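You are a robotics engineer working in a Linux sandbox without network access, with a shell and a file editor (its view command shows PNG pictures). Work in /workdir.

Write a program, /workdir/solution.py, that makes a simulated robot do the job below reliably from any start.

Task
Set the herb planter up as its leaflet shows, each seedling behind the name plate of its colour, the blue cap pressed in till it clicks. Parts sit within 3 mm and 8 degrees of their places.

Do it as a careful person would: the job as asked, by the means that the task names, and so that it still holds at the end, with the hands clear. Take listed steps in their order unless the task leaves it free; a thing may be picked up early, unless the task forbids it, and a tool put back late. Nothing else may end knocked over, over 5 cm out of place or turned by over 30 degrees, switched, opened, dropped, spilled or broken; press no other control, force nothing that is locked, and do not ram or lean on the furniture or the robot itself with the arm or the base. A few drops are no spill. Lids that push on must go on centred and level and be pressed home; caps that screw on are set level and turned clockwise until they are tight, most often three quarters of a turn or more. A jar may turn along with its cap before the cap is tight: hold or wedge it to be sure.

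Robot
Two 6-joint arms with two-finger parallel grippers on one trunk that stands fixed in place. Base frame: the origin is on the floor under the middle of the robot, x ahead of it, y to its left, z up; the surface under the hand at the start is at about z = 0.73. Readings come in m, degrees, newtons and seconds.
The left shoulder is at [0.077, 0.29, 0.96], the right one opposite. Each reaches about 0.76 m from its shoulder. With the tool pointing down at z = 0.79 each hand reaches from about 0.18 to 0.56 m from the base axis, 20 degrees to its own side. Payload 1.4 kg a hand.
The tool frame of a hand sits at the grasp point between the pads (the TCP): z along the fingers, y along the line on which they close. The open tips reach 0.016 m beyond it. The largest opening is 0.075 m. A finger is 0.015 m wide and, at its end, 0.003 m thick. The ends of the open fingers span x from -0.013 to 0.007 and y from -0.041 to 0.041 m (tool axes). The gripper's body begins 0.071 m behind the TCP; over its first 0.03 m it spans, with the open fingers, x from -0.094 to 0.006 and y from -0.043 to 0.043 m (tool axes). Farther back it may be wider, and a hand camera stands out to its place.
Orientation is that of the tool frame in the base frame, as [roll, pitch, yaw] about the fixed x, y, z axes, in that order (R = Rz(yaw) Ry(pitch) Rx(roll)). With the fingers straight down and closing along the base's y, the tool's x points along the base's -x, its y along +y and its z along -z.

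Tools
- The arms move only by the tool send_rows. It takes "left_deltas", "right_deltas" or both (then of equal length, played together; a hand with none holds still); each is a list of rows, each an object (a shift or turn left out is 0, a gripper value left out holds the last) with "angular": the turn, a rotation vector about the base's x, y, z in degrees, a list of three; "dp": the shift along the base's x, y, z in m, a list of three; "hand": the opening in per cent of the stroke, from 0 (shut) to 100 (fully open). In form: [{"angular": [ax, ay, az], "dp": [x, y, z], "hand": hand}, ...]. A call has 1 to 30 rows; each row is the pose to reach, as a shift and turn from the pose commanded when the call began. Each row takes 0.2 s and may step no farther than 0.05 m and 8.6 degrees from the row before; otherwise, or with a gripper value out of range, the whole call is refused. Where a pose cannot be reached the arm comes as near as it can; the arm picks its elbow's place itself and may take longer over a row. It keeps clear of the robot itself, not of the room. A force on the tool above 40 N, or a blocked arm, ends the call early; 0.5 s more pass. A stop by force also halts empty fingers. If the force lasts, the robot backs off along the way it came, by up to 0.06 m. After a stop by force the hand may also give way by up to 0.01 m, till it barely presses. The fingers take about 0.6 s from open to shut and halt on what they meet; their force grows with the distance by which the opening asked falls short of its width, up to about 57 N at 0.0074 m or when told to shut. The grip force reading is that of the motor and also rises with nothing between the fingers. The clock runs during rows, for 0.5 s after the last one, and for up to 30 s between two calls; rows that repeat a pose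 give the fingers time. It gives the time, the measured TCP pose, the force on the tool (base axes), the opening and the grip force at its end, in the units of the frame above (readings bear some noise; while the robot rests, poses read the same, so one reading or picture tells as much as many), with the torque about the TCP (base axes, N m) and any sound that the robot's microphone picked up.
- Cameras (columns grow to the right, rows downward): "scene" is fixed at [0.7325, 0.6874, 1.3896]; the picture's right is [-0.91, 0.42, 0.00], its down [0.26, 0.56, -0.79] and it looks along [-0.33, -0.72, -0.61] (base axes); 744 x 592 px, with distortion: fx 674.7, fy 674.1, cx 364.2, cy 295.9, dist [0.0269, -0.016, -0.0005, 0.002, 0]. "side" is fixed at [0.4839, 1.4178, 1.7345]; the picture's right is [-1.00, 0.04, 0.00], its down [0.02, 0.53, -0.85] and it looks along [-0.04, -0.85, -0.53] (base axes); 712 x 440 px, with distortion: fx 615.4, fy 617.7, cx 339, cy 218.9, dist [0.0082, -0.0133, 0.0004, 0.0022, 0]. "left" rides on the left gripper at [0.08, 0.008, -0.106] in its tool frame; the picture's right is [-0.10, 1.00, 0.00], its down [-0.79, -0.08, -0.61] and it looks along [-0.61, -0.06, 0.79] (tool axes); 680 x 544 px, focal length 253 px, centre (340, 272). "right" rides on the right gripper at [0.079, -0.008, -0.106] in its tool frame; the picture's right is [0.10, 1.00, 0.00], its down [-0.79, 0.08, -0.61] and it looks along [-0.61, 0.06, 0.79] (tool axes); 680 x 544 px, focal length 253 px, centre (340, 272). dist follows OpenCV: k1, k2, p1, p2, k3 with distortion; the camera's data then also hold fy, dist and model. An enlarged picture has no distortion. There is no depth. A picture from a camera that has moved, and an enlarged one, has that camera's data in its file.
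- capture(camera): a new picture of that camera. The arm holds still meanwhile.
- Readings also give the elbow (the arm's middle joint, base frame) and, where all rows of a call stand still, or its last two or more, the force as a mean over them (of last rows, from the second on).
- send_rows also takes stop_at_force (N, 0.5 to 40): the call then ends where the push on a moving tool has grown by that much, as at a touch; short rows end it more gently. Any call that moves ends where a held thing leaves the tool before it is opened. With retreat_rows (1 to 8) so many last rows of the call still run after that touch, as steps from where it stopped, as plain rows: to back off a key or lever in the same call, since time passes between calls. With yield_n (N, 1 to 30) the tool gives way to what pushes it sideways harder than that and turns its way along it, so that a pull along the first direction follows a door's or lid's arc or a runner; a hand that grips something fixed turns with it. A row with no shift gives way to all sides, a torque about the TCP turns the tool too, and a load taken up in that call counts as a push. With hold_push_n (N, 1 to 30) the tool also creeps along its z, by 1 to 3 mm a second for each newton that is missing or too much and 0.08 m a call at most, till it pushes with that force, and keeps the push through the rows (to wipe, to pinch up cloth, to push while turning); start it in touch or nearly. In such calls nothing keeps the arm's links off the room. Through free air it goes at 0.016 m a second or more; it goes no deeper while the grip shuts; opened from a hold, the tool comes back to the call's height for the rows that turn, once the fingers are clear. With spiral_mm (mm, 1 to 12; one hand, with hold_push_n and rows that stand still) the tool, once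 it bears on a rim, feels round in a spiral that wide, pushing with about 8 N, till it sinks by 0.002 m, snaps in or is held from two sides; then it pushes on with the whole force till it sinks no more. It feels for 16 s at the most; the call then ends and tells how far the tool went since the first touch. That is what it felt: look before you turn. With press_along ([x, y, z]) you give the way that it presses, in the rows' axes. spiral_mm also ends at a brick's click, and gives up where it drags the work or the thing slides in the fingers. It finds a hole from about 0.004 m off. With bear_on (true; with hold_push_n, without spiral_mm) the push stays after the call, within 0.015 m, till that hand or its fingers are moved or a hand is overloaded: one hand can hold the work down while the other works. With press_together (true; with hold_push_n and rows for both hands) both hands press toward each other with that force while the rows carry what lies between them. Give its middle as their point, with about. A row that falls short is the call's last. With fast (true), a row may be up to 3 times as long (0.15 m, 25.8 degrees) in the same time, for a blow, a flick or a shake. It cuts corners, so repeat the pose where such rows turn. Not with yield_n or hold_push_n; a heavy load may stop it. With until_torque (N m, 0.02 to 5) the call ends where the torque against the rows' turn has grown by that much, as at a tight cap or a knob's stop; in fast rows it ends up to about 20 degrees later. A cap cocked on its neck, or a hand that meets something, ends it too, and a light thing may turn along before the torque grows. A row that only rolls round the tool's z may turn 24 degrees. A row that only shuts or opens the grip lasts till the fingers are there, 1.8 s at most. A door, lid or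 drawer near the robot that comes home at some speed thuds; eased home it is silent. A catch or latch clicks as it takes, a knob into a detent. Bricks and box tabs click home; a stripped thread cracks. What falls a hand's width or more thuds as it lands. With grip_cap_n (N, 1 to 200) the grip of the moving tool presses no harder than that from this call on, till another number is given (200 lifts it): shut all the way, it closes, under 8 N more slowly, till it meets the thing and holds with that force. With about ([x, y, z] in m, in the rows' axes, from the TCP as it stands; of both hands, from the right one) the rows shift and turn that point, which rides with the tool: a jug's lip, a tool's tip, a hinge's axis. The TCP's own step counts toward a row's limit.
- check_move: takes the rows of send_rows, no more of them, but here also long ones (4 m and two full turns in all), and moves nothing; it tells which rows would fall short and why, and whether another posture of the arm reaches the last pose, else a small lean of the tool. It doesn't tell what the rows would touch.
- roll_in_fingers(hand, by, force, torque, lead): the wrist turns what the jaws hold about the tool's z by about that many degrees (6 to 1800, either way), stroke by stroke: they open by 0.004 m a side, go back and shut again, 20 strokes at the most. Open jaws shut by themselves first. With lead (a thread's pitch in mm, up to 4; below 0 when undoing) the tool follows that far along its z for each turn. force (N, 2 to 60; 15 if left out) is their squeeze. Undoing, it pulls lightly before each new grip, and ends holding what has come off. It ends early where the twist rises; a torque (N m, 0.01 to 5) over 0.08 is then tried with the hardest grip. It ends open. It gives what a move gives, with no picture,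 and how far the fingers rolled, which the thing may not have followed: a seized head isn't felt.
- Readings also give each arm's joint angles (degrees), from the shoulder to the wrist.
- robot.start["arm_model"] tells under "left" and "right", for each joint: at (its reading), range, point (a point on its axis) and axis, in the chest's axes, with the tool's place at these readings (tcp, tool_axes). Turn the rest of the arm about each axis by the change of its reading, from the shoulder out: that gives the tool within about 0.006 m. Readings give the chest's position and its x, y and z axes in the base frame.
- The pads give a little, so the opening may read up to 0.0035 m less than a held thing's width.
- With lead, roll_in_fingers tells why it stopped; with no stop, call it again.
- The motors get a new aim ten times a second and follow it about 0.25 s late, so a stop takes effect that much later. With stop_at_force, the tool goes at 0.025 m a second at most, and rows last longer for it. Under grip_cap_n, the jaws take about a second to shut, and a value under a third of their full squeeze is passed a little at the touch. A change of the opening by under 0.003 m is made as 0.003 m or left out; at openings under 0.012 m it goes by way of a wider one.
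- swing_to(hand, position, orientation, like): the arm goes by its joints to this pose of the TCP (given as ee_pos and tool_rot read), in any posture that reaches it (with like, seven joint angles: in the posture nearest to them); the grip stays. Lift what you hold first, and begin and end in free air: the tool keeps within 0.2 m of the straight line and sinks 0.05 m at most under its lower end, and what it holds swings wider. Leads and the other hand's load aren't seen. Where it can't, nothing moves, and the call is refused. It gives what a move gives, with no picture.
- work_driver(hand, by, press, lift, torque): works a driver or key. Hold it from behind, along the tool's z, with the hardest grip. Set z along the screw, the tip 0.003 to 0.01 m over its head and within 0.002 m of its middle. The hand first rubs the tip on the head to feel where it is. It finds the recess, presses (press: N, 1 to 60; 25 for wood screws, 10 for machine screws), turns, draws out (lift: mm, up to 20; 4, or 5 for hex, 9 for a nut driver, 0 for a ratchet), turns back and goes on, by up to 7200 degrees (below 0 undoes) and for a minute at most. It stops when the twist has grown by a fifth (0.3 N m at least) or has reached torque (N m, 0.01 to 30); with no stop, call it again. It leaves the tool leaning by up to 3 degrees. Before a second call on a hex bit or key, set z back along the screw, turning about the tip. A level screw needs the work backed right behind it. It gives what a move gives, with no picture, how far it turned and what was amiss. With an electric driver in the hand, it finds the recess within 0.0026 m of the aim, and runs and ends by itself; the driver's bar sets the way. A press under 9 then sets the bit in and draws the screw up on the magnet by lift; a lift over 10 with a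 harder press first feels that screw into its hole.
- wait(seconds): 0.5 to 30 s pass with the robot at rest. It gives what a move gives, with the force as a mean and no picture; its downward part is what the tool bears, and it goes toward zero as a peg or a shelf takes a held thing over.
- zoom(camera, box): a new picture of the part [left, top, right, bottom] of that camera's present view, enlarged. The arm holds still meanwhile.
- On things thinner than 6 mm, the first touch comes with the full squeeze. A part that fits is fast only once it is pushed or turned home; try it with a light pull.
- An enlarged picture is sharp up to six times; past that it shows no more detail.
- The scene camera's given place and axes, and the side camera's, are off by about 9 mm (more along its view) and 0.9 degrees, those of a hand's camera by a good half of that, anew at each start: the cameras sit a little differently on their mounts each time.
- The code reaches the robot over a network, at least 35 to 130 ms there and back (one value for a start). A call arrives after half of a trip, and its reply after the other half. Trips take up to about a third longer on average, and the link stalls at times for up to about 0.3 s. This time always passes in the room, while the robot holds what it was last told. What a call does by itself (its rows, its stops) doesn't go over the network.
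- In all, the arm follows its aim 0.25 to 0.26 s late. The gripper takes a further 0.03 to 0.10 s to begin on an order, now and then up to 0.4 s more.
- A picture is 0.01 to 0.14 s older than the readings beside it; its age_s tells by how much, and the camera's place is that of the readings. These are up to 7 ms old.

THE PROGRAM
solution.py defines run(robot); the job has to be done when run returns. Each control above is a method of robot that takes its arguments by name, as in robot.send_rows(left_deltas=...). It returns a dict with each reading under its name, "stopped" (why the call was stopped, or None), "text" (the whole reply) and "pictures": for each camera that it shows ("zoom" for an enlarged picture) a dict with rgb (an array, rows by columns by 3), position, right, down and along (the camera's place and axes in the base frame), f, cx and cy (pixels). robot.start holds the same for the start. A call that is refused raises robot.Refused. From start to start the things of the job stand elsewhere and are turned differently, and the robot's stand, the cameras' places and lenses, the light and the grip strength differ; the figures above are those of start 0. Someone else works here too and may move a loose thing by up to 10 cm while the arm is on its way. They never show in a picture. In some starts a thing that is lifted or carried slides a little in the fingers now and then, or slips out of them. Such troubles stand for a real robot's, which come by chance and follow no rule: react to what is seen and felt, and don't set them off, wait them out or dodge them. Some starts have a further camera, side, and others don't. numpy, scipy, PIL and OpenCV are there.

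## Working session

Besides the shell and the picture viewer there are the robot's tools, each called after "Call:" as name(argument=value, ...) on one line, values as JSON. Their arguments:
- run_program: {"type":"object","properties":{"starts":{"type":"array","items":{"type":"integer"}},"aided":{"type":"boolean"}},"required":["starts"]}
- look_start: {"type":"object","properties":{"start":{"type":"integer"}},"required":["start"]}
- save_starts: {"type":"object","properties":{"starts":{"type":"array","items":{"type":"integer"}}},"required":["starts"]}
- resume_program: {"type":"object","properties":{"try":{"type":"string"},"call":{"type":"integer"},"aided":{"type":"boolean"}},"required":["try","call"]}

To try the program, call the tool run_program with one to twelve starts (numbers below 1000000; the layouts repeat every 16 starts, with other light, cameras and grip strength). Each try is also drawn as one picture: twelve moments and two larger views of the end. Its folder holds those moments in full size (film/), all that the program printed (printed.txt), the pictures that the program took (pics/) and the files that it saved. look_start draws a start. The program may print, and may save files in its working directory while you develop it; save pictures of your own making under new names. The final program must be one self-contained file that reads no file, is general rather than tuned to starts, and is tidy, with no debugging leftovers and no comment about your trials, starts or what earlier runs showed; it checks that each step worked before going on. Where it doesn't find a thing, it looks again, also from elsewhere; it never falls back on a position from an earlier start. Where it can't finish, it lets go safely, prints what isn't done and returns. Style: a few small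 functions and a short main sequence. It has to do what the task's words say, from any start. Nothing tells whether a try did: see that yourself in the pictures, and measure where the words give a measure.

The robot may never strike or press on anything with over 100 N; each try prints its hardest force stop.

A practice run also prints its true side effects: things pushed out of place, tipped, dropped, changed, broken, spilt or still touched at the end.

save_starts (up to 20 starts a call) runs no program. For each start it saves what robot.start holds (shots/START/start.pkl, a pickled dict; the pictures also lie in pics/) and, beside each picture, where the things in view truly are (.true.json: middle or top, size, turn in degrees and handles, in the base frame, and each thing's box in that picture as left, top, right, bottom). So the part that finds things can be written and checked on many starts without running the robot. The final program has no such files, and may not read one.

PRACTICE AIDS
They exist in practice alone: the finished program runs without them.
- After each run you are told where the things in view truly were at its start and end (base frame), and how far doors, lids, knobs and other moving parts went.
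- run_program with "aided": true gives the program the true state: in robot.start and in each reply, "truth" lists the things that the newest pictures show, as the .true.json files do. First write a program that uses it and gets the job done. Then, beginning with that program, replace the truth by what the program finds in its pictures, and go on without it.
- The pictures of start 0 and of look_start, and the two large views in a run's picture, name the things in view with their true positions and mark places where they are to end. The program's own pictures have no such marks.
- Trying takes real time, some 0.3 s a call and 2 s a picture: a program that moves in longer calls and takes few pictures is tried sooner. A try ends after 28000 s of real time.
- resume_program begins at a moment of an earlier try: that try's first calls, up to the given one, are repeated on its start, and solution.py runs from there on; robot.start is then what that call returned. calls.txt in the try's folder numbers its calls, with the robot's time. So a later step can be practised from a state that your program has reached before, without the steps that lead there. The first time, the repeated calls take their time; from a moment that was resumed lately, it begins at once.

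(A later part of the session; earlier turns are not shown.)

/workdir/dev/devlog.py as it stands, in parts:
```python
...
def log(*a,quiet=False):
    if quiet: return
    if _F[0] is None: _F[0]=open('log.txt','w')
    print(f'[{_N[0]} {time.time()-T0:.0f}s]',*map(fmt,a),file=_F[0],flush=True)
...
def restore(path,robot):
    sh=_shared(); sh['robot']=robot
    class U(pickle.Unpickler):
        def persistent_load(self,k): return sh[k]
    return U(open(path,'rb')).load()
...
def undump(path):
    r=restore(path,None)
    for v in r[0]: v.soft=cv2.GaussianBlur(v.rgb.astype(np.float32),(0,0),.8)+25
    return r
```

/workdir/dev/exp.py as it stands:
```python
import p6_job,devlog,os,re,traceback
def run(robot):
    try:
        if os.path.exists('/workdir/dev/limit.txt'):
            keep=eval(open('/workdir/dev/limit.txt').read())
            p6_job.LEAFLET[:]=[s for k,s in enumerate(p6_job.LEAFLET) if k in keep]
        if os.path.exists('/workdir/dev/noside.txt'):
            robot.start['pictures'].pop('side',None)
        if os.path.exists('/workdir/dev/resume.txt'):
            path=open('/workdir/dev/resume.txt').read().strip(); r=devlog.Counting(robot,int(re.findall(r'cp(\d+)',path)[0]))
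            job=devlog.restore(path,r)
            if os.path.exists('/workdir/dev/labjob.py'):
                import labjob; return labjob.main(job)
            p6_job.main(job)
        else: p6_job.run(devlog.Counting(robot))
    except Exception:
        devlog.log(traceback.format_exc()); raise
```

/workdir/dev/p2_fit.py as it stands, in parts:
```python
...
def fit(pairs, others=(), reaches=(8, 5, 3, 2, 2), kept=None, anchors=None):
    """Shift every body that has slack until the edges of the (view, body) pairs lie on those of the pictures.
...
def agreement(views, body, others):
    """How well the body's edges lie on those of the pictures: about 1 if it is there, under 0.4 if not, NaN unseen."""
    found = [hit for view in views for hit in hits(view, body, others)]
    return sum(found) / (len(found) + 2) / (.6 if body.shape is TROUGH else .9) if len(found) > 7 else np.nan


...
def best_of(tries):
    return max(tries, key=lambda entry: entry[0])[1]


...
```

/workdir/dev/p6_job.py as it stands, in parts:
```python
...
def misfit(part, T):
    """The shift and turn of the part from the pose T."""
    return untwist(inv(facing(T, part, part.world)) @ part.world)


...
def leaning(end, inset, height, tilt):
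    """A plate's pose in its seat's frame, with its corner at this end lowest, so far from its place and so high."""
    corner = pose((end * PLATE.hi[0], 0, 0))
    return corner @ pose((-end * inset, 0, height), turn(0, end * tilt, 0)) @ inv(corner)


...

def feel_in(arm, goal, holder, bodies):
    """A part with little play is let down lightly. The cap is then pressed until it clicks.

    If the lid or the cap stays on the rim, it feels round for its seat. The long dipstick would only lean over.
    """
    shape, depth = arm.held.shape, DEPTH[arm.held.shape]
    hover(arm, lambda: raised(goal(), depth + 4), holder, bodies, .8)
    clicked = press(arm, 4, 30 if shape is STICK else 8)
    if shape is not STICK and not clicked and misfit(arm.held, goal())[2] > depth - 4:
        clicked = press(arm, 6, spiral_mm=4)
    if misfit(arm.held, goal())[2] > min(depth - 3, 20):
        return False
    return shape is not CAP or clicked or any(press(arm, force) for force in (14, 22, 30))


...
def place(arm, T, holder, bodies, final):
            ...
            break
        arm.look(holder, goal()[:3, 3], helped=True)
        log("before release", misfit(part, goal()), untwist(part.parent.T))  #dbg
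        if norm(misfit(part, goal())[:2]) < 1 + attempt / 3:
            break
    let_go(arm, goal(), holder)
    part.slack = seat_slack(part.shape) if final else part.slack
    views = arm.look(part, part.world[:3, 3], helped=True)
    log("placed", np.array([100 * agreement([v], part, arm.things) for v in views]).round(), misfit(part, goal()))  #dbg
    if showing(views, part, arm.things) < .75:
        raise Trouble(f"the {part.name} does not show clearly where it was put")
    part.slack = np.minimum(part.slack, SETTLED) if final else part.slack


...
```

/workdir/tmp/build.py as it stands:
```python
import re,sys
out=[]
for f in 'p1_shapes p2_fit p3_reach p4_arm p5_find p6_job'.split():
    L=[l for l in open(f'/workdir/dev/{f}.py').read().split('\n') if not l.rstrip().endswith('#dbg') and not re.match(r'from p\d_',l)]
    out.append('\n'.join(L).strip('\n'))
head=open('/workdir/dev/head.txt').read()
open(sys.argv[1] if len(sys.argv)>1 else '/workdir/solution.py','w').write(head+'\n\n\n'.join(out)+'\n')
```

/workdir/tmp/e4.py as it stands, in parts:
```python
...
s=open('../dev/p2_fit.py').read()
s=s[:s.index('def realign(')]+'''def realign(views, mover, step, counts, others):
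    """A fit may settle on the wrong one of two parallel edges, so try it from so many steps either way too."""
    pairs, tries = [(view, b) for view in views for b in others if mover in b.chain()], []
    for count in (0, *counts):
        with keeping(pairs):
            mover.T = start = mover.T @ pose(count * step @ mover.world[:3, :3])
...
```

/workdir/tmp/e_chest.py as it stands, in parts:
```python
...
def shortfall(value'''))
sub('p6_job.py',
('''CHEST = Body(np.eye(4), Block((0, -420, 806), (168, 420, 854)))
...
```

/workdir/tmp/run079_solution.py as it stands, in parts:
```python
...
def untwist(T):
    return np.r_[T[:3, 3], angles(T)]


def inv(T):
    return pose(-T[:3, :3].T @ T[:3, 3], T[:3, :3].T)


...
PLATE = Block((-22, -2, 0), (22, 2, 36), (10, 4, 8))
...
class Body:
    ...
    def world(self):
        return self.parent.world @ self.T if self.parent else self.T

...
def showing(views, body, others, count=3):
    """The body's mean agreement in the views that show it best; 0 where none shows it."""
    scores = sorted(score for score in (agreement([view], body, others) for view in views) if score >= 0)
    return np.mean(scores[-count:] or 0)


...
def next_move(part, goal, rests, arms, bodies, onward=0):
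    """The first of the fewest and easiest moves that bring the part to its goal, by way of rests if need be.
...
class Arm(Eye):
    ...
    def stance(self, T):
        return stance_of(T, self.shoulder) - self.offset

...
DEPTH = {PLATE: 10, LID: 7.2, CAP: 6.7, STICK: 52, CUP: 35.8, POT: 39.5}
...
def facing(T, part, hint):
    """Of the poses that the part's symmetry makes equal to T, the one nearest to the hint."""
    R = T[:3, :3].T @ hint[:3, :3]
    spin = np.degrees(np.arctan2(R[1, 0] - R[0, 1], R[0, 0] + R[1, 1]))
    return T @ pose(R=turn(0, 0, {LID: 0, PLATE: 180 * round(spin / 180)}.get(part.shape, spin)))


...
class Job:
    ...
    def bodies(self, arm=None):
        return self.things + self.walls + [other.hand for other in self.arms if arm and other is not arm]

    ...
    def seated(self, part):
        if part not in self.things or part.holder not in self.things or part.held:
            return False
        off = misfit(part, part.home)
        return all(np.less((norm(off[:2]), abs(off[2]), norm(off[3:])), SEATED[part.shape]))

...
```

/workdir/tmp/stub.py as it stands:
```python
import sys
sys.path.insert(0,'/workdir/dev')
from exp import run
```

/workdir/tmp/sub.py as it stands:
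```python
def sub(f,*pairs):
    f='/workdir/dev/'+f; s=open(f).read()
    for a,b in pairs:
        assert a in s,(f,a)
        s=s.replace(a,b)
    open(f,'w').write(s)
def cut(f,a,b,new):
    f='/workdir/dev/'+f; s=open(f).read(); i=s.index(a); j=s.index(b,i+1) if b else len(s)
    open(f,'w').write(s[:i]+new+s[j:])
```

View /workdir/tmp/m0.png

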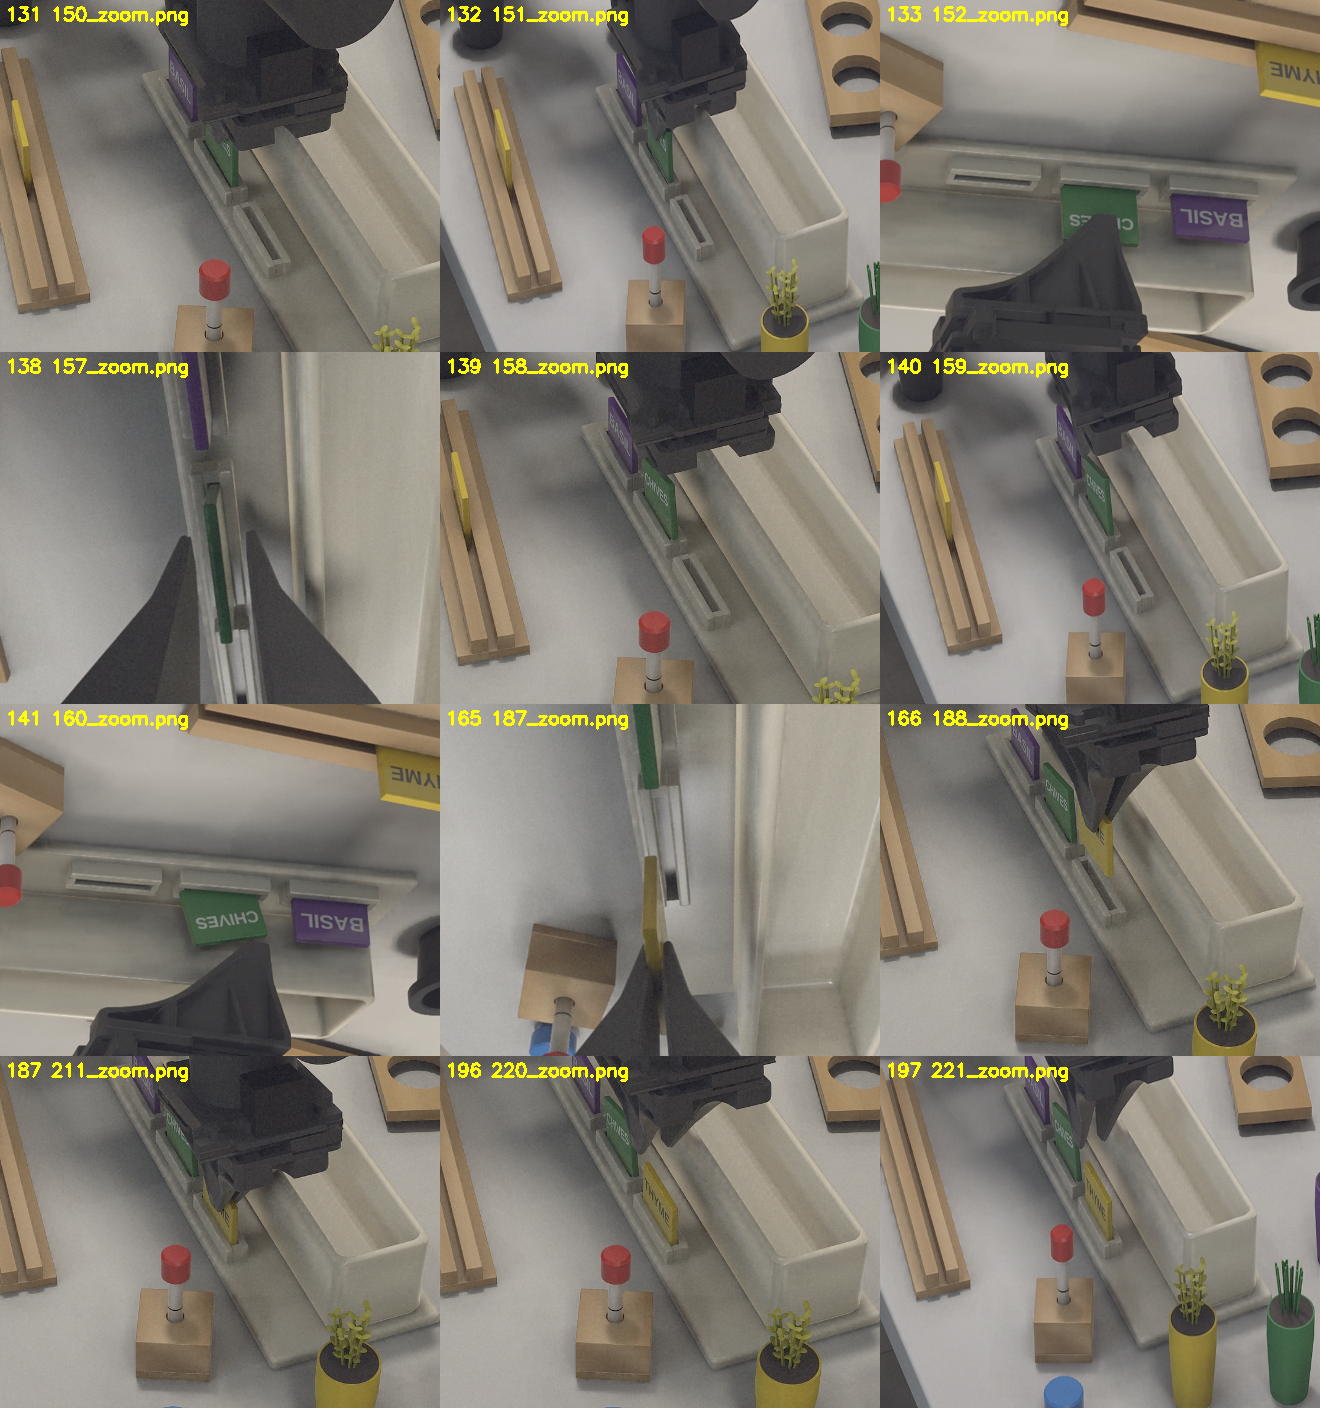

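```bash
cd /workdir; sed -n '/^def realign/,$p;/^def fit(/,/^def /p' dev/p2_fit.py; mkdir -p tmp/bak8; cp dev/p?_*.py tmp/bak8/; cd tmp; cat > e_tip.py <<'E'
from sub import *
sub('p6_job.py',
('''def feel_in(arm''','''def check_tipped(views, plate, things):
    """A plate that stands on an end wall of its slot also fits partly as a seated one, so both are tried."""
    tries = []
    for plate.T in [plate.T] + [plate.seat @ leaning(end, 3, 0, 13) for end in (1, -1)]:
        fit([(view, plate) for view in views], things, (4, 3, 2), [plate])
        tries.append((np.nan_to_num(agreement(views, plate, things)), plate.T))
    log("tipped", *[f"{s:.2f} {untwist(inv(plate.seat) @ T)}" for s, T in tries])  #dbg
    plate.T = best_of(tries)


def feel_in(arm'''),
('''    log("placed", np''','''    if final and part.shape is PLATE:
        check_tipped(views, part, arm.things)
    log("placed", np'''))
E
python3 e_tip.py; cd ..; sed -n '/^def let_go/,/^def /p' dev/p6_job.py; sed -n '/class Body/,/^class View/p' dev/p2_fit.py
```

```text
def fit(pairs, others=(), reaches=(8, 5, 3, 2, 2), kept=None, anchors=None):
    """Shift every body that has slack until the edges of the (view, body) pairs lie on those of the pictures.

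    If some are named as kept, the rest go back to where they were. Slack counts from a body's anchor, if it has one.
    """
    free = list({id(b): b for v, body in pairs for b in v.camera.chain() + body.chain() if b.slack.any()}.values())
    origin, seen = [(anchors or {}).get(b, b.T) for b in free], {}
    stiffness = np.maximum(np.ravel([b.slack for b in free]), 1e-4) ** -2.
    for round_, reach in enumerate(reaches):
        rows = {}
        for k, (view, body) in enumerate(pairs):
            P, Q, uv, normal = edge_samples(view, body)
            if round_ in (0, len(reaches) - 2):
                seen[k] = in_sight(view, body, P, others)
            if seen[k].any():
                Q, uv, normal = Q[seen[k]], uv[seen[k]], normal[seen[k]]
                rows[k] = (pixel_slopes(view, body, Q, normal, free), *find_edges(view, uv, normal, reach))
        if not rows or not free:
            break
        J, offset, clear = (np.concatenate(column) for column in zip(*rows.values()))
        x, dx = np.ravel([untwist(inv(T) @ b.T) for T, b in zip(origin, free)]), np.zeros(J.shape[1])
        for sharpness in (2, 2.4, 2.8, 3.2, 3.6):
            w = clear / (1 + ((offset - J @ dx) * sharpness / reach) ** 2) ** 2 / max(1, reach / 3) ** 2
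            dx = np.linalg.solve(J.T @ (J * w[:, None]) + np.diag(stiffness), J.T @ (w * offset) - stiffness * x)
        for b, step in zip(free, dx.reshape(-1, 6)):
            b.T = b.T @ twist(step)
    for b, T in zip(free, origin):
        b.T = b.T if kept is None or b in kept else T


def hits(view, body, others, shift=None):
def realign(views, mover, step, counts, others):
    """A fit may settle on the wrong one of two parallel edges, so try it from so many steps either way too."""
    pairs, tries = [(view, b) for view in views for b in others if mover in b.chain()], []
    for count in (0, *counts):
        with keeping(pairs):
            mover.T = start = mover.T @ pose(count * step @ mover.world[:3, :3])
            fit(pairs, others, (3, 2))
            found = [hit for view, b in pairs for hit in hits(view, b, others, step)]
            tries.append((sum(found) / (len(found) + 10) - .05 * bool(count), start))
    log("realign", mover.name, np.array([100 * t[0] for t in tries]).round(), len(found), quiet=tries[0][0] > max(t[0] for t in tries[1:]) + .1)  #dbg
    mover.T = best_of(tries)
def let_go(arm, T, holder):
    """Open the fingers and draw the hand up. The part is then taken to lie at the pose T on the holder."""
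    part, arm.held = arm.held, None
    arm.fingers(arm.gap + 12)
    part.T, part.parent = T, None
    part.slack = table_slack(part)
    part.attach(holder)
    arm.move(raised(arm.hand.T, 45))


def overdrawn(pull):
class Body:
    """A thing, hand or camera: a pose on the table or on a parent body, and how far a fit may shift it."""

    def __init__(self, T, shape=None, parent=None, slack=0, name="", colour=None):
        self.T, self.shape, self.parent, self.name, self.colour = T, shape, parent, name, colour
        self.slack = np.zeros(6) + slack

    def chain(self):
        return [self] + (self.parent.chain() if self.parent else [])

    @property
    def world(self):
        return self.parent.world @ self.T if self.parent else self.T

    @property
    def held(self):
        return any(isinstance(b.shape, Hand) for b in self.chain())

    def attach(self, parent):
        self.T, self.parent = inv(parent.world) @ self.world if parent else self.world, parent


class View:
```

```bash
cd /workdir; echo "[0]" > dev/limit.txt; touch dev/dump.txt; cp tmp/stub.py solution.py
```

```text
(no output)
```

Call:
run_program(starts=[364,358])

```text
start 364: the program ran to its end; ended at 256 s after 231 calls; force stops 0; side effects: none; picture: runs/080_start364/film.png
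truly, at the start (base frame, m): planter lid middle [0.467, 0.259, 0.738], turned 118.0 degrees; growing cup middle [0.199, 0.132, 0.752], turned -124.0 degrees; basil seedling middle [0.614, 0.033, 0.772], turned -35.0 degrees; basil name plate middle [0.338, -0.07, 0.754], turned -52.0 degrees; growing cup middle [0.314, 0.182, 0.752], turned 150.0 degrees; chives seedling middle [0.62, -0.09, 0.772], turned -170.0 degrees; chives name plate middle [0.246, 0.048, 0.754], turned -52.0 degrees; growing cup middle [0.267, 0.296, 0.752], turned -50.0 degrees; thyme seedling middle [0.56, -0.12, 0.772], turned -174.0 degrees; thyme name plate middle [0.292, -0.011, 0.754], turned -52.0 degrees; dipstick middle [0.458, -0.105, 0.77], turned -69.0 degrees; filler cap middle [0.485, -0.167, 0.74], turned -36.0 degrees; planter trough middle [0.45, 0.04, 0.761], turned -45.0 degrees; lemon jar middle [0.177, 0.325, 0.753], turned -45.0 degrees; fig jar middle [0.237, 0.385, 0.753], turned -27.0 degrees; plum jar middle [0.117, 0.265, 0.753], turned -63.0 degrees
truly, at the end (base frame, m): planter lid middle [0.467, 0.259, 0.738], turned 118.0 degrees; growing cup middle [0.199, 0.132, 0.752], turned -124.0 degrees; basil seedling middle [0.614, 0.033, 0.772], turned -35.0 degrees; basil name plate middle [0.357, 0.076, 0.756], turned -45.0 degrees; growing cup middle [0.314, 0.182, 0.752], turned 150.0 degrees; chives seedling middle [0.62, -0.09, 0.772], turned -170.0 degrees; chives name plate middle [0.402, 0.031, 0.761], turned -45.0 degrees; growing cup middle [0.267, 0.296, 0.752], turned -50.0 degrees; thyme seedling middle [0.56, -0.12, 0.772], turned -174.0 degrees; thyme name plate middle [0.446, -0.014, 0.756], turned -45.0 degrees; dipstick middle [0.458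, -0.105, 0.77], turned -69.0 degrees; filler cap middle [0.485, -0.167, 0.74], turned -36.0 degrees; address label middle [0.297, 0.495, 0.805], turned -45.0 degrees; fig jar middle [0.237, 0.385, 0.753], turned -27.0 degrees; lemon jar middle [0.177, 0.325, 0.753], turned -45.0 degrees; label feeder middle [0.315, 0.513, 0.767], turned -45.0 degrees
The planter is set up.

start 358: the program ran to its end; ended at 226 s after 197 calls; force stops 0; side effects: none; picture: runs/080_start358/film.png
truly, at the start (base frame, m): planter lid middle [0.552, -0.113, 0.738], turned -135.0 degrees; growing cup middle [0.648, 0.101, 0.752], turned -77.0 degrees; basil seedling middle [0.354, -0.185, 0.772], turned -158.0 degrees; basil name plate middle [0.347, 0.024, 0.754], turned -136.0 degrees; growing cup middle [0.737, 0.028, 0.752], turned 91.0 degrees; chives seedling middle [0.471, -0.287, 0.772], turned -118.0 degrees; chives name plate middle [0.455, 0.128, 0.754], turned -136.0 degrees; growing cup middle [0.61, -0.162, 0.752], turned 64.0 degrees; thyme seedling middle [0.257, -0.15, 0.772], turned 76.0 degrees; thyme name plate middle [0.401, 0.076, 0.754], turned -136.0 degrees; dipstick middle [0.27, -0.032, 0.77], turned -129.0 degrees; filler cap middle [0.2, -0.069, 0.74], turned -115.0 degrees; label rack middle [0.401, 0.076, 0.738], turned -136.0 degrees; dipstick block middle [0.27, -0.032, 0.744], turned -129.0 degrees; planter trough middle [0.464, -0.025, 0.761], turned -135.0 degrees; wooden tray middle [0.17, -0.339, 0.747], turned -135.0 degrees
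truly, at the end (base frame, m): planter lid middle [0.552, -0.113, 0.738], turned -135.0 degrees; growing cup middle [0.648, 0.101, 0.752], turned -77.0 degrees; basil seedling middle [0.354, -0.185, 0.772], turned -158.0 degrees; basil name plate middle [0.501, 0.068, 0.756], turned -135.0 degrees; growing cup middle [0.737, 0.028, 0.752], turned 91.0 degrees; chives seedling middle [0.471, -0.287, 0.772], turned -118.0 degrees; chives name plate middle [0.455, 0.022, 0.756], turned -135.0 degrees; growing cup middle [0.61, -0.162, 0.752], turned 64.0 degrees; thyme seedling middle [0.257, -0.15, 0.772], turned 76.0 degrees; thyme name plate middle [0.41, -0.022, 0.756], turned -135.0 degrees; dipstick middle [0.27, -0.032, 0.77], turned -129.0 degrees; filler cap middle [0.2, -0.069, 0.74], turned -115.0 degrees; wooden tray middle [0.17, -0.339, 0.747], turned -135.0 degrees; label rack middle [0.401, 0.076, 0.738], turned -136.0 degrees; dipstick block middle [0.27, -0.032, 0.744], turned -129.0 degrees; planter trough middle [0.464, -0.026, 0.761], turned -135.0 degrees
The planter is set up.
```

```bash
cd /workdir; rm dev/limit.txt dev/dump.txt; cp tmp/run079_solution.py solution.py; for s in 364 358; do echo == $s; grep "tipped\|placed\|slid seen\|TROUBLE\|--- call\| end " runs/080_start$s/log.txt | cut -c1-260; done
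```

```text
== 364
[1 53s] --- call 18 basil plate
[7 138s] slid seen [19.6 -0.8 10.4] [-24.3  -0.7   7.4] [-7.2 -0.1 -5.2 -0.   3.2  0. ]
[11 197s] slid seen [21.9 -0.3  0.5] [-22.1  -0.2   0.3] [-0.6 -0.  -2.3 -0.   9.1  0. ]
[12 207s] tipped 0.92 [  0.7   0.1   0.1  -0.3   0.4 179.3] 0.54 [-2.9 -0.   5.  -0.2 15.  -0.3] 0.53 [  2.8   0.    4.4  -0.5 -13.9  -0.1]
[12 207s] placed [ 84.  82. 101. 101.  77.] [-0.7 -0.1  0.1  0.2  0.2 -0.7]
[12 208s] --- call 109 thyme plate
[18 278s] slid seen [22.4  0.7 -0.1] [-21.6   0.7   0.3] [ 0.6 -0.  -1.3 -0.   0.2  0. ]
[19 289s] tipped 1.02 [ -1.   -0.7  -0.5   0.7   0.3 179.6] 0.44 [-2.1 -0.1  5.1 -1.3 11.9 -0.1] 0.53 [  1.8  -0.    5.9  -0.  -10.6   0.5]
[19 289s] placed [100. 102. 100. 102.  90.] [ 1.   0.7 -0.5  0.2 -0.5 -0.4]
[19 289s] --- call 166 chives plate
[25 366s] slid seen [25.6 -2.   1.9] [-18.4  -2.    1.3] [-0. -0. -1. -0.  0.  0.]
[26 379s] tipped 0.64 [ -0.4   0.3  -1.1   0.5   0.9 179.1] 0.53 [-2.4  0.   3.6 -0.5 11.9 -0.3] 0.58 [  3.    0.    4.3  -0.6 -14.9  -0.2]
[26 379s] placed [86. 87. 52. 52. 28.] [ 0.4 -0.3 -1.1  0.6 -0.3 -0.9]
[27 389s] end basil plate [-1.1 -0.  -0.5  0.2  0.8 -1.3] chives plate [ 1.1 -0.2 -0.3  0.1 -0.5  0.3] thyme plate [ 0.1  0.9 -0.2  0.1  0.3 -0.5]
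== 358
[1 54s] --- call 18 thyme plate
[7 132s] slid seen [22.   0.6 -0.1] [-22.    0.6  -0.1] [-0.2  0.  -0.3  0.   0.1 -0. ]
[8 141s] tipped 1.05 [  -0.3   -0.7   -0.3   -0.2   -1.3 -179.7] 0.58 [-2.5 -0.   5.2 -0.7 14.  -0.1] 0.56 [  2.5  -0.    4.2   0.1 -12.2   0.2]
[8 141s] placed [ 97. 107. 106.  98. 102.] [ 0.3  0.7 -0.3  0.9 -0.1  0.2]
[8 141s] --- call 73 chives plate
[14 213s] slid seen [21.8 -0.6  0.4] [-22.2  -0.3   0.5] [ 0.2 -0.1  0.4 -0.  -0.6 -0. ]
[15 223s] tipped 1.04 [   0.6    0.4   -0.2   -0.6    0.  -179.5] 0.65 [-2.1  0.   5.6  0.3 13.1 -0.2] 0.63 [  2.2  -0.    5.5   0.5 -11.5   0. ]
[15 223s] placed [102. 102. 103.  nan  98.] [-0.6 -0.4 -0.2 -0.  -0.4  0.5]
[15 223s] --- call 132 basil plate
[21 301s] slid seen [23.3 -0.4  0.6] [-20.6   0.3  -0.2] [ 0.2 -0.1  0.2  0.   0.5 -0. ]
[22 312s] tipped 0.99 [  -0.1   -0.5   -0.7   -0.2   -0.1 -180. ] 0.58 [-2.2 -0.   5.5 -0.7 12.4  0.1] 0.59 [  2.8   0.    3.9  -0.7 -13.1   0.4]
[22 312s] placed [100. 106.  96.  87.  87.] [ 0.1  0.5 -0.7  0.1 -0.1  0. ]
[23 324s] end basil plate [ 0.6  0.3 -0.8  0.1  0.1  0.4] chives plate [-0.1 -0.5 -0.8 -0.1 -0.5  0.8] thyme plate [ 0.8  0.1 -0.3 -0.5 -0.1  0.5]
```

View /workdir/runs/080_start364/o026.jpg

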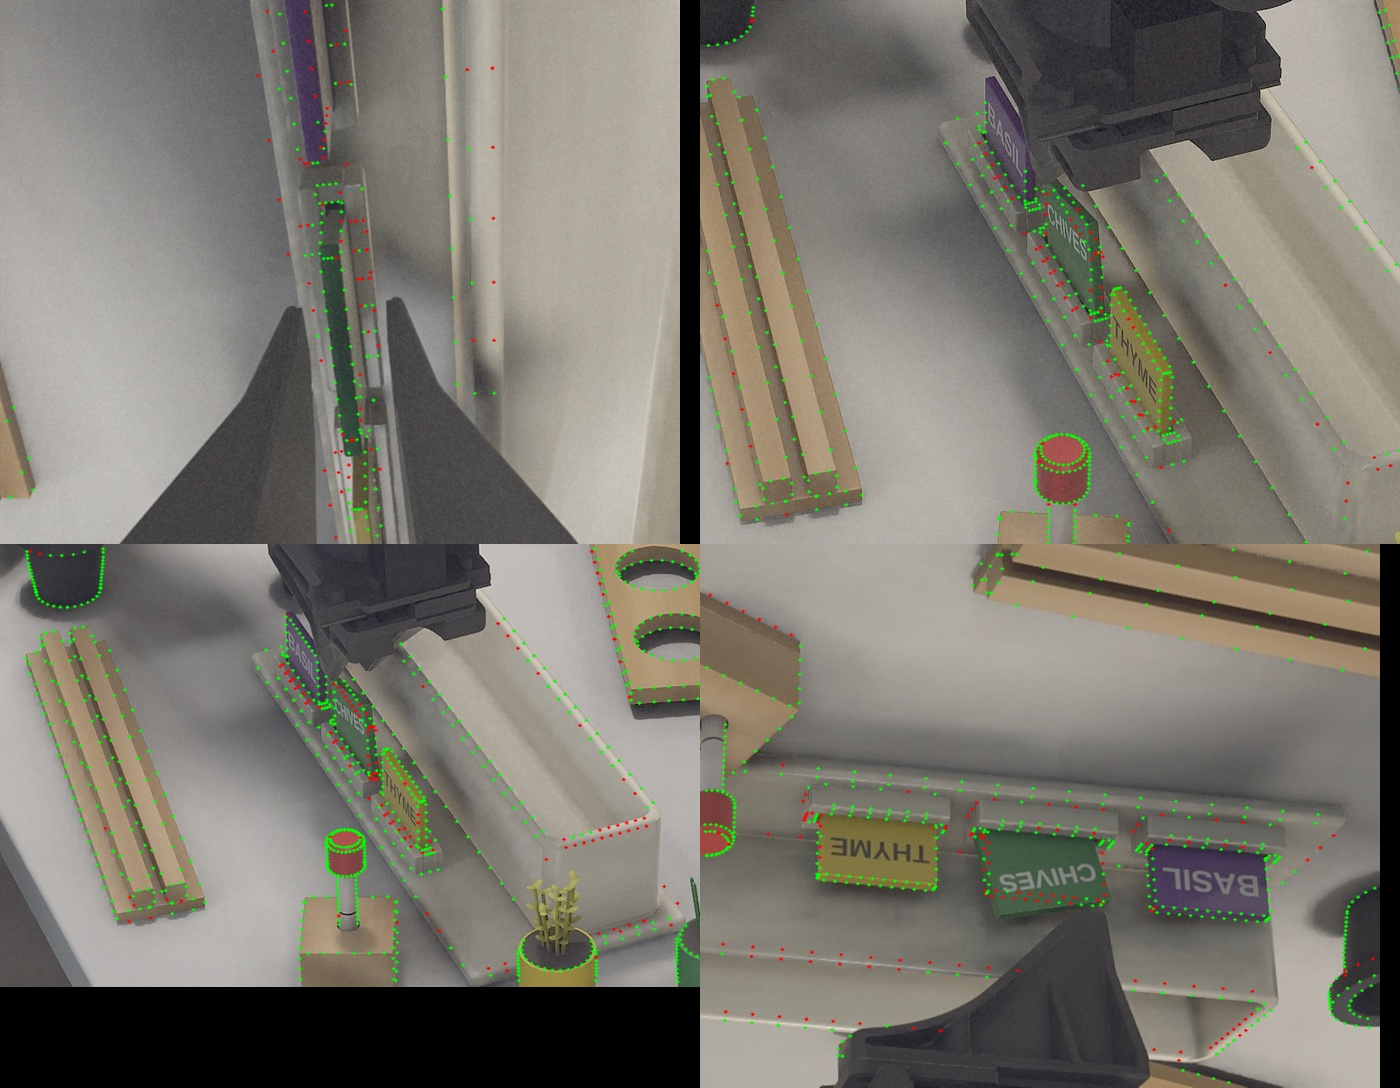

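```bash
cd /workdir; sed -n '/--- call 166/,$p' runs/080_start364/log.txt | grep -v moving | cut -c1-200; ls runs/080_start364/d*; grep -h "placed" runs/06[4-8]*/log.txt runs/075*/log.txt | wc -l; python3 - <<'E'
import glob,re,numpy as np
V=[]
for f in sorted(glob.glob('/workdir/runs/0[5-7]*/log.txt')):
    cur=None
    for l in open(f):
        if '--- call' in l: cur=l.split(None,5)[-1].strip()
        if ' placed ' in l and cur and 'plate' in cur:
            m=re.findall(r'\[([^\]]*)\]',l); s=np.array([float(x) for x in m[1].replace('.',' ').split()]); s=np.sort(s[s>=0])
            V.append((s[-3:].mean(),s.mean(),f.split('/')[-2],l.strip()[:110]))
V.sort(); print(len(V))
for v in V[:16]: print(v)
print(np.percentile([v[0] for v in V],[2,5,10,50]),np.percentile([v[1] for v in V],[2,5,10,50]))
E
```

```text
[19 289s] --- call 166 chives plate
[19 289s] chives plate left final width 4 depth 10 [-54.4 352.8 -16.7 177.6  -0.7  -2.1] [-39.9 474.3 -14.7 177.6  -0.7   5.3]
[19 289s] route 4 2 2.02 835.19
[20 296s] pick 2 0.93 [-0.5  1.8 51.3 -0.1  0.2 -0.6] [ 1.3 -2.  -5.4  2.3  0.4  0.8]
[21 301s] pick 2 1.00 [-0.3  0.5 22.7 -0.  -0.1  0.1] [ 1.5 -2.9 -4.5  2.1  0.6  1.1]
[22 305s] pick 2 0.96 [0.3 0.2 0.4 0.2 0.  0. ] [ 1.4 -2.9 -4.8  2.2  0.4  1. ]
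[22 308s] held 3.10 0.87 [-0.1 -0.1 -0.1  0.   0.1 -0. ]
[23 322s] hover [-2.9  1.6 18.9  0.7  0.9 -0.3] 1.15 [ 91. 100.  93.  97.  70.] [-0.  -0.1 -1.  -0.  -0.5  0. ]
[24 333s] hover [-0.2 -0.1  0.8 -0.3 -0.8  0.2] 1.10 [ 89.  99. 103. 101.  70.] [ 0.2 -0.1 -0.9 -0.   0.5  0. ]
[24 336s] slid down 1 [18.9  0.7  9.4] False
[24 339s] slid nudge 2.50 [19.8 -0.3  8.4]
[24 341s] slid nudge 3.50 [20.  -1.5  6.9]
[24 344s] slid nudge 4.50 [19.1 -3.6  1.3]
[24 346s] slid on [19.2 -3.7  1.4] [-24.2  -3.8   8.4]
[24 348s] slid on [19.2 -3.4  2.3] [-24.2  -3.1   9.2]
[24 350s] slid on [20.1 -3.5  2.8] [-23.3  -3.2   9.6]
[24 352s] slid in [21.5 -3.3  2.4] [-22.1  -3.    8.1]
[24 354s] slid in [22.3 -3.7  1.8] [-21.4  -3.5   7.1]
[24 356s] slid in [23.2 -3.   1.4] [-20.5  -2.9   6.6]
[24 357s] lowering [-0.9  4.2  3.3  0.9  0.2 -0.1]
[24 359s] lowering [-1.4  4.4  1.6  1.3  0.3 -0.1]
[24 359s] lower 0.00 [-1.4  4.4  1.6  1.3  0.3 -0.1]
[25 366s] slid seen [25.6 -2.   1.9] [-18.4  -2.    1.3] [-0. -0. -1. -0.  0.  0.]
[25 366s] lower 0.00 [-1.1  3.4  1.6  0.9  0.2  0. ]
[25 370s]   ! None left hand out of reach, approached as far as the arm can: row 1 (row 1: the arm can't take that pose from this posture; short by 0.0 m and 3.0 degrees) []
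[25 378s] refind chives plate 0.64 0.52 [-1.5 -0.4  0.6 -1.7  0.9  0.3]
[26 379s] tipped 0.64 [ -0.4   0.3  -1.1   0.5   0.9 179.1] 0.53 [-2.4  0.   3.6 -0.5 11.9 -0.3] 0.58 [  3.    0.    4.3  -0.6 -14.9  -0.2]
[26 379s] placed [86. 87. 52. 52. 28.] [ 0.4 -0.3 -1.1  0.6 -0.3 -0.9]
[27 389s] end basil plate [-1.1 -0.  -0.5  0.2  0.8 -1.3] chives plate [ 1.1 -0.2 -0.3  0.1 -0.5  0.3] thyme plate [ 0.1  0.9 -0.2  0.1  0.3 -0.5]
runs/080_start364/d005_1_trough.pkl
runs/080_start364/d006_2_trough.pkl
runs/080_start364/d007_3_trough.pkl
runs/080_start364/d008_4_trough.pkl
runs/080_start364/d008_5_held.pkl
runs/080_start364/d009_6_trough.pkl
runs/080_start364/d010_7_trough.pkl
runs/080_start364/d011_8_trough.pkl
runs/080_start364/d012_9_trough.pkl
runs/080_start364/d016_10_trough.pkl
runs/080_start364/d017_11_trough.pkl
runs/080_start364/d018_12_trough.pkl
runs/080_start364/d019_13_trough.pkl
runs/080_start364/d023_14_trough.pkl
runs/080_start364/d024_15_trough.pkl
runs/080_start364/d025_16_trough.pkl
runs/080_start364/d026_17_trough.pkl
440
166
(np.float64(87.0), np.float64(81.0), '067_start295', '[18 397s] placed [87. 86. 88. 63.] [-0.4  0.7  3.2  2.6  9.2 -0.1]')
(np.float64(87.66666666666667), np.float64(75.25), '067_start299', '[16 344s] placed [ 55.  38. 106. 102.] [-0.   0.1  0.1 -0.3 -0.7 -0.7]')
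(np.float64(88.33333333333333), np.float64(75.6), '059_start271', '[25 395s] placed [ 69.  78.  44. 100.  87.] [-0.8  0.2 -0.2  1.1  0.   0.1]')
(np.float64(90.0), np.float64(74.6), '053_start213', '[11 163s] placed [ 80.  84.  37.  66. 106.] [-0.2  0.  -0.6  0.3 -0.5 -0.7]')
(np.float64(90.0), np.float64(87.75), '067_start296', '[14 316s] placed [84. 81. 88. 98.] [ 0.3 -0.2 -0.5 -0.2 -0.2 -0.9]')
(np.float64(90.33333333333333), np.float64(75.5), '068_start302', '[20 374s] placed [88. 88. 31. 95.] [ 0.5 -0.2 -0.8  0.1 -0.9 -0.3]')
(np.float64(90.66666666666667), np.float64(88.25), '054_start253', '[7 140s] placed [94. 86. 81. 92.] [ 0.6  0.1 -0.7  0.3 -0.1  0.6]')
(np.float64(91.0), np.float64(91.0), '075_start347', '[8 235s] placed [98. 96. nan nan 79.] [ 0.1  1.   0.2  1.9  0.  -0.2]')
(np.float64(91.66666666666667), np.float64(82.5), '052_start200', '[15 381s] placed [ 90.  79.  55.  nan 106.] [ 0.8  0.3 -0.7 -0.4 -0.3 -0.1]')
(np.float64(92.0), np.float64(75.8), '065_start273', '[9 277s] placed [95. 85. 47. 56. 96.] [ 1.1  0.5 -0.8  1.6 -0.3  0.3]')
(np.float64(93.0), np.float64(90.75), '068_start309', '[7 214s] placed [ 88.  89. 102.  84.] [-0.7  0.5  0.1 -0.4  0.9 -0.3]')
(np.float64(94.0), np.float64(83.8), '059_start269', '[7 172s] placed [ 77.  98.  60. 103.  81.] [ 0.2 -0.3 -0.3  0.2 -0.9 -0.6]')
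(np.float64(94.33333333333333), np.float64(87.0), '066_start289', '[14 348s] placed [ 70.  82. 104.  96.  83.] [-0.2 -0.2 -0.1  0.1 -0.  -0.1]')
(np.float64(94.33333333333333), np.float64(87.4), '065_start273', '[15 369s] placed [96. 82. 92. 95. 72.] [-1.1  0.6  0.7  0.6 -0.  -0.1]')
(np.float64(94.33333333333333), np.float64(87.4), '066_start290', '[11 292s] placed [ 82.  72. 100.  83. 100.] [-0.9 -0.4 -0.6 -0.   0.1  0.4]')
(np.float64(94.33333333333333), np.float64(88.5), '052_start199', '[7 206s] placed [ 80.  99.  nan 104.  71.] [-0.7  0.4 -1.   0.  -0.2 -0.4]')
[ 90.          91.75        94.5        101.66666667] [75.66   85.3375 88.025  97.    ]
```

```bash
cd /workdir; cat > tmp/t_tip.py <<'E'
import sys; sys.path.insert(0,'/workdir/dev')
from p6_job import *
import devlog,p2_fit,time
p2_fit.log=lambda *a,**k:None
for f,name in (('080_start364/d026_17','chives'),('080_start364/d019_13','thyme'),('080_start364/d012_9','basil')):
    views,things,hand,camera,held=devlog.undump(f'/workdir/runs/{f}_trough.pkl')
    plate=[b for b in things if b.name==name+' plate'][0]
    fit([(v,b) for v in views for b in things],things,(7,5,3,2,2))
    fit([(v,b) for v in views for b in things],things,(3,2,2))
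    t=time.time()
    for lab,plate.T in [('as is',plate.T)]+[((end,inset),plate.seat@leaning(end,inset,0,tilt)) for end in (1,-1) for inset,tilt in ((3,13.5),(6,14.5),(9,16),(12,17))]:
        fit([(v,plate) for v in views],things,(4,3,2),[plate])
        print(name,lab,round(agreement(views,plate,things),2),np.array([100*agreement([v],plate,things) for v in views]).round(),misfit(plate,plate.home))
    print(time.time()-t)
E
python3 tmp/t_tip.py
```

```text
chives as is 0.64 [88. 87. 51. 56. 26.] [ 0.5 -0.2 -1.1  0.6 -0.4 -0.9]
chives (1, 3) 0.52 [75. 65. 45. 44.  9.] [-2.4  0.   3.7 -0.2 13.  -0.3]
chives (1, 6) 0.43 [39. 61. 41. 47. 11.] [-5.3 -0.   5.6  0.6 13.8  0.1]
chives (1, 9) 0.47 [49. 53. 59. 52. 14.] [-8.1  0.   5.4  0.1 15.7 -0.1]
chives (1, 12) 0.46 [49. 57. 42. 45. 22.] [-11.2  -0.    5.7  -0.4  17.9   0.2]
chives (-1, 3) 0.61 [57. 54. 61. 69. 57.] [  3.    0.    4.3  -0.6 -14.9  -0.2]
chives (-1, 6) 0.88 [ 76.  67. 104.  99.  86.] [  5.3   0.    5.   -0.5 -14.6  -0.3]
chives (-1, 9) 0.54 [58. 64. 60. 52. 29.] [  7.8  -0.1   6.6  -0.6 -15.   -0.2]
chives (-1, 12) 0.57 [64. 56. 56. 54. 50.] [ 10.7  -0.    6.6  -0.9 -16.4  -0.4]
0.5553131103515625
thyme as is 1.02 [100. 102. 100. 102.  90.] [ 1.   0.7 -0.5  0.2 -0.5 -0.4]
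thyme (1, 3) 0.47 [68. 59. 31. 34. 35.] [-2.1 -0.   5.2 -1.  12.2 -0.3]
thyme (1, 6) 0.56 [80. 75. 38. 39. 29.] [-5.2 -0.   4.9  0.3 13.2 -0.3]
thyme (1, 9) 0.58 [79. 81. 45. 37. 27.] [-8.1 -0.   5.3 -0.3 15.2 -0.5]
thyme (1, 12) 0.57 [74. 78. 41. 51. 19.] [-11.1   0.    6.5   0.1  17.3  -0.4]
thyme (-1, 3) 0.56 [77. 84. 34. 48. 35.] [  1.9  -0.    5.3  -0.1 -11.5   0.2]
thyme (-1, 6) 0.53 [77. 66. 44. 50. 27.] [  5.5  -0.    4.8  -0.3 -14.6   0.2]
thyme (-1, 9) 0.53 [80. 74. 28. 48. 34.] [  7.8  -0.    6.3   0.2 -14.4   1. ]
thyme (-1, 12) 0.48 [67. 70. 30. 51. 23.] [ 11.   -0.    6.3   0.1 -18.2   0.7]
0.5299835205078125
basil as is 0.92 [ 84.  82. 101. 101.  77.] [-0.7 -0.1  0.1  0.2  0.2 -0.7]
basil (1, 3) 0.51 [62. 72. 47. 41. 23.] [-2.7 -0.   5.2  0.  14.6 -0.3]
basil (1, 6) 0.56 [76. 63. 44. 51. 33.] [-5.1 -0.   4.7 -0.4 14.1 -0.4]
basil (1, 9) 0.53 [60. 65. 30. 58. 38.] [-7.9  0.   6.  -0.2 15.  -0. ]
basil (1, 12) 0.53 [74. 64. 39. 39. 33.] [-10.9  -0.    6.3  -0.5  15.5   0. ]
basil (-1, 3) 0.54 [65. 64. 49. 64. 23.] [  2.7   0.    5.1  -0.5 -15.6  -0.1]
basil (-1, 6) 0.6 [74. 79. 48. 61. 29.] [  5.6  -0.    4.7  -0.5 -14.8  -0.4]
basil (-1, 9) 0.61 [67. 84. 51. 59. 36.] [  8.1  -0.    5.6  -0.5 -15.3  -0.4]
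basil (-1, 12) 0.48 [70. 66. 39. 33. 24.] [ 10.9  -0.1   6.6  -1.2 -16.3  -0.6]
0.520266056060791
```

```bash
cd /workdir/tmp; cat > e_tip2.py <<'E'
from sub import *
sub('p6_job.py',
('''    tries = []
    for plate.T in [plate.T] + [plate.seat @ leaning(end, 3, 0, 13) for end in (1, -1)]:
''','''    tipped = [plate.seat @ leaning(end, inset, 0, np.degrees(np.arctan2(DEPTH[PLATE], 2 * PLATE.hi[0] - inset)))
              for end in (1, -1) for inset in np.arange(1.5, 13, 1.5)]
    tries = []
    for plate.T in [plate.T] + tipped:
'''),
('''*[f"{s:.2f} {untwist(inv(plate.seat) @ T)}" for s, T in tries]''','''np.array([100 * s for s, T in tries]).round()'''))
E
python3 e_tip2.py; cd ..; cat > tmp/t_tip2.py <<'E'
import sys; sys.path.insert(0,'/workdir/dev')
from p6_job import *
import devlog,p2_fit,p6_job,time,glob
p2_fit.log=lambda *a,**k:None; p6_job.log=lambda *a,**k:print(*a)
for f,name in (('080_start364/d026_17','chives'),('080_start364/d019_13','thyme'),('080_start364/d012_9','basil')):
    views,things,hand,camera,held=devlog.undump(f'/workdir/runs/{f}_trough.pkl')
    plate=[b for b in things if b.name==name+' plate'][0]
    fit([(v,b) for v in views for b in things],things,(7,5,3,2,2))
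    check_tipped(views,plate,things); print(name,misfit(plate,plate.home),showing(views,plate,things))
    if name=='chives':
        job=devlog.restore('/workdir/runs/080_start364/cp166.pkl',None); p=job.kit['chives plate']
        p.T,p.parent=plate.T,job.kit['trough']; print('seated',job.seated(p))
        m=next_move(p,facing(p.home,p,p.world),[],job.arms,job.bodies()); print(m[0].name,m[0].stance(p.world@m[2]),m[0].stance(m[3]@m[4]))
E
python3 tmp/t_tip2.py; ls dev/*.txt dev/labjob.py 2>/dev/null; python3 tmp/build.py; python3 -c "
import ast;ast.parse(open('solution.py').read())"; awk 'length>120' solution.py; diff tmp/run079_solution.py solution.py; cp solution.py tmp/run081_solution.py
```

```text
tipped [64. 51. 51. 51. 49. 43. 45. 44. 46. 51. 59. 70. 86. 70. 52. 53. 55.]
chives [  5.3   0.    5.   -0.4 -14.6  -0.3] 0.94162375
seated False
left [-39.1 428.   -5.3 163.1   1.5   6.1] [-39.9 474.3 -14.7 177.6  -0.7   5.3]
tipped [105.  43.  45.  47.  51.  54.  57.  62.  54.  56.  56.  52.  53.  53.  53.  47.  47.]
thyme [ 0.9  0.6 -0.5  0.2 -0.5 -0.4] 1.0444986
tipped [92. 54. 51. 64. 57. 55. 53. 55. 52. 45. 55. 61. 59. 59. 61. 56. 49.]
basil [-0.8 -0.1  0.2  0.3 -0.  -0.7] 0.94846535
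dev/head.txt
dev/trials.txt
1367a1368,1378
> def check_tipped(views, plate, things):
>     """A plate that stands on an end wall of its slot also fits partly as a seated one, so both are tried."""
>     tipped = [plate.seat @ leaning(end, inset, 0, np.degrees(np.arctan2(DEPTH[PLATE], 2 * PLATE.hi[0] - inset)))
>               for end in (1, -1) for inset in np.arange(1.5, 13, 1.5)]
>     tries = []
>     for plate.T in [plate.T] + tipped:
>         fit([(view, plate) for view in views], things, (4, 3, 2), [plate])
>         tries.append((np.nan_to_num(agreement(views, plate, things)), plate.T))
>     plate.T = best_of(tries)
> 
> 
1466a1478,1479
>     if final and part.shape is PLATE:
>         check_tipped(views, part, arm.things)
```

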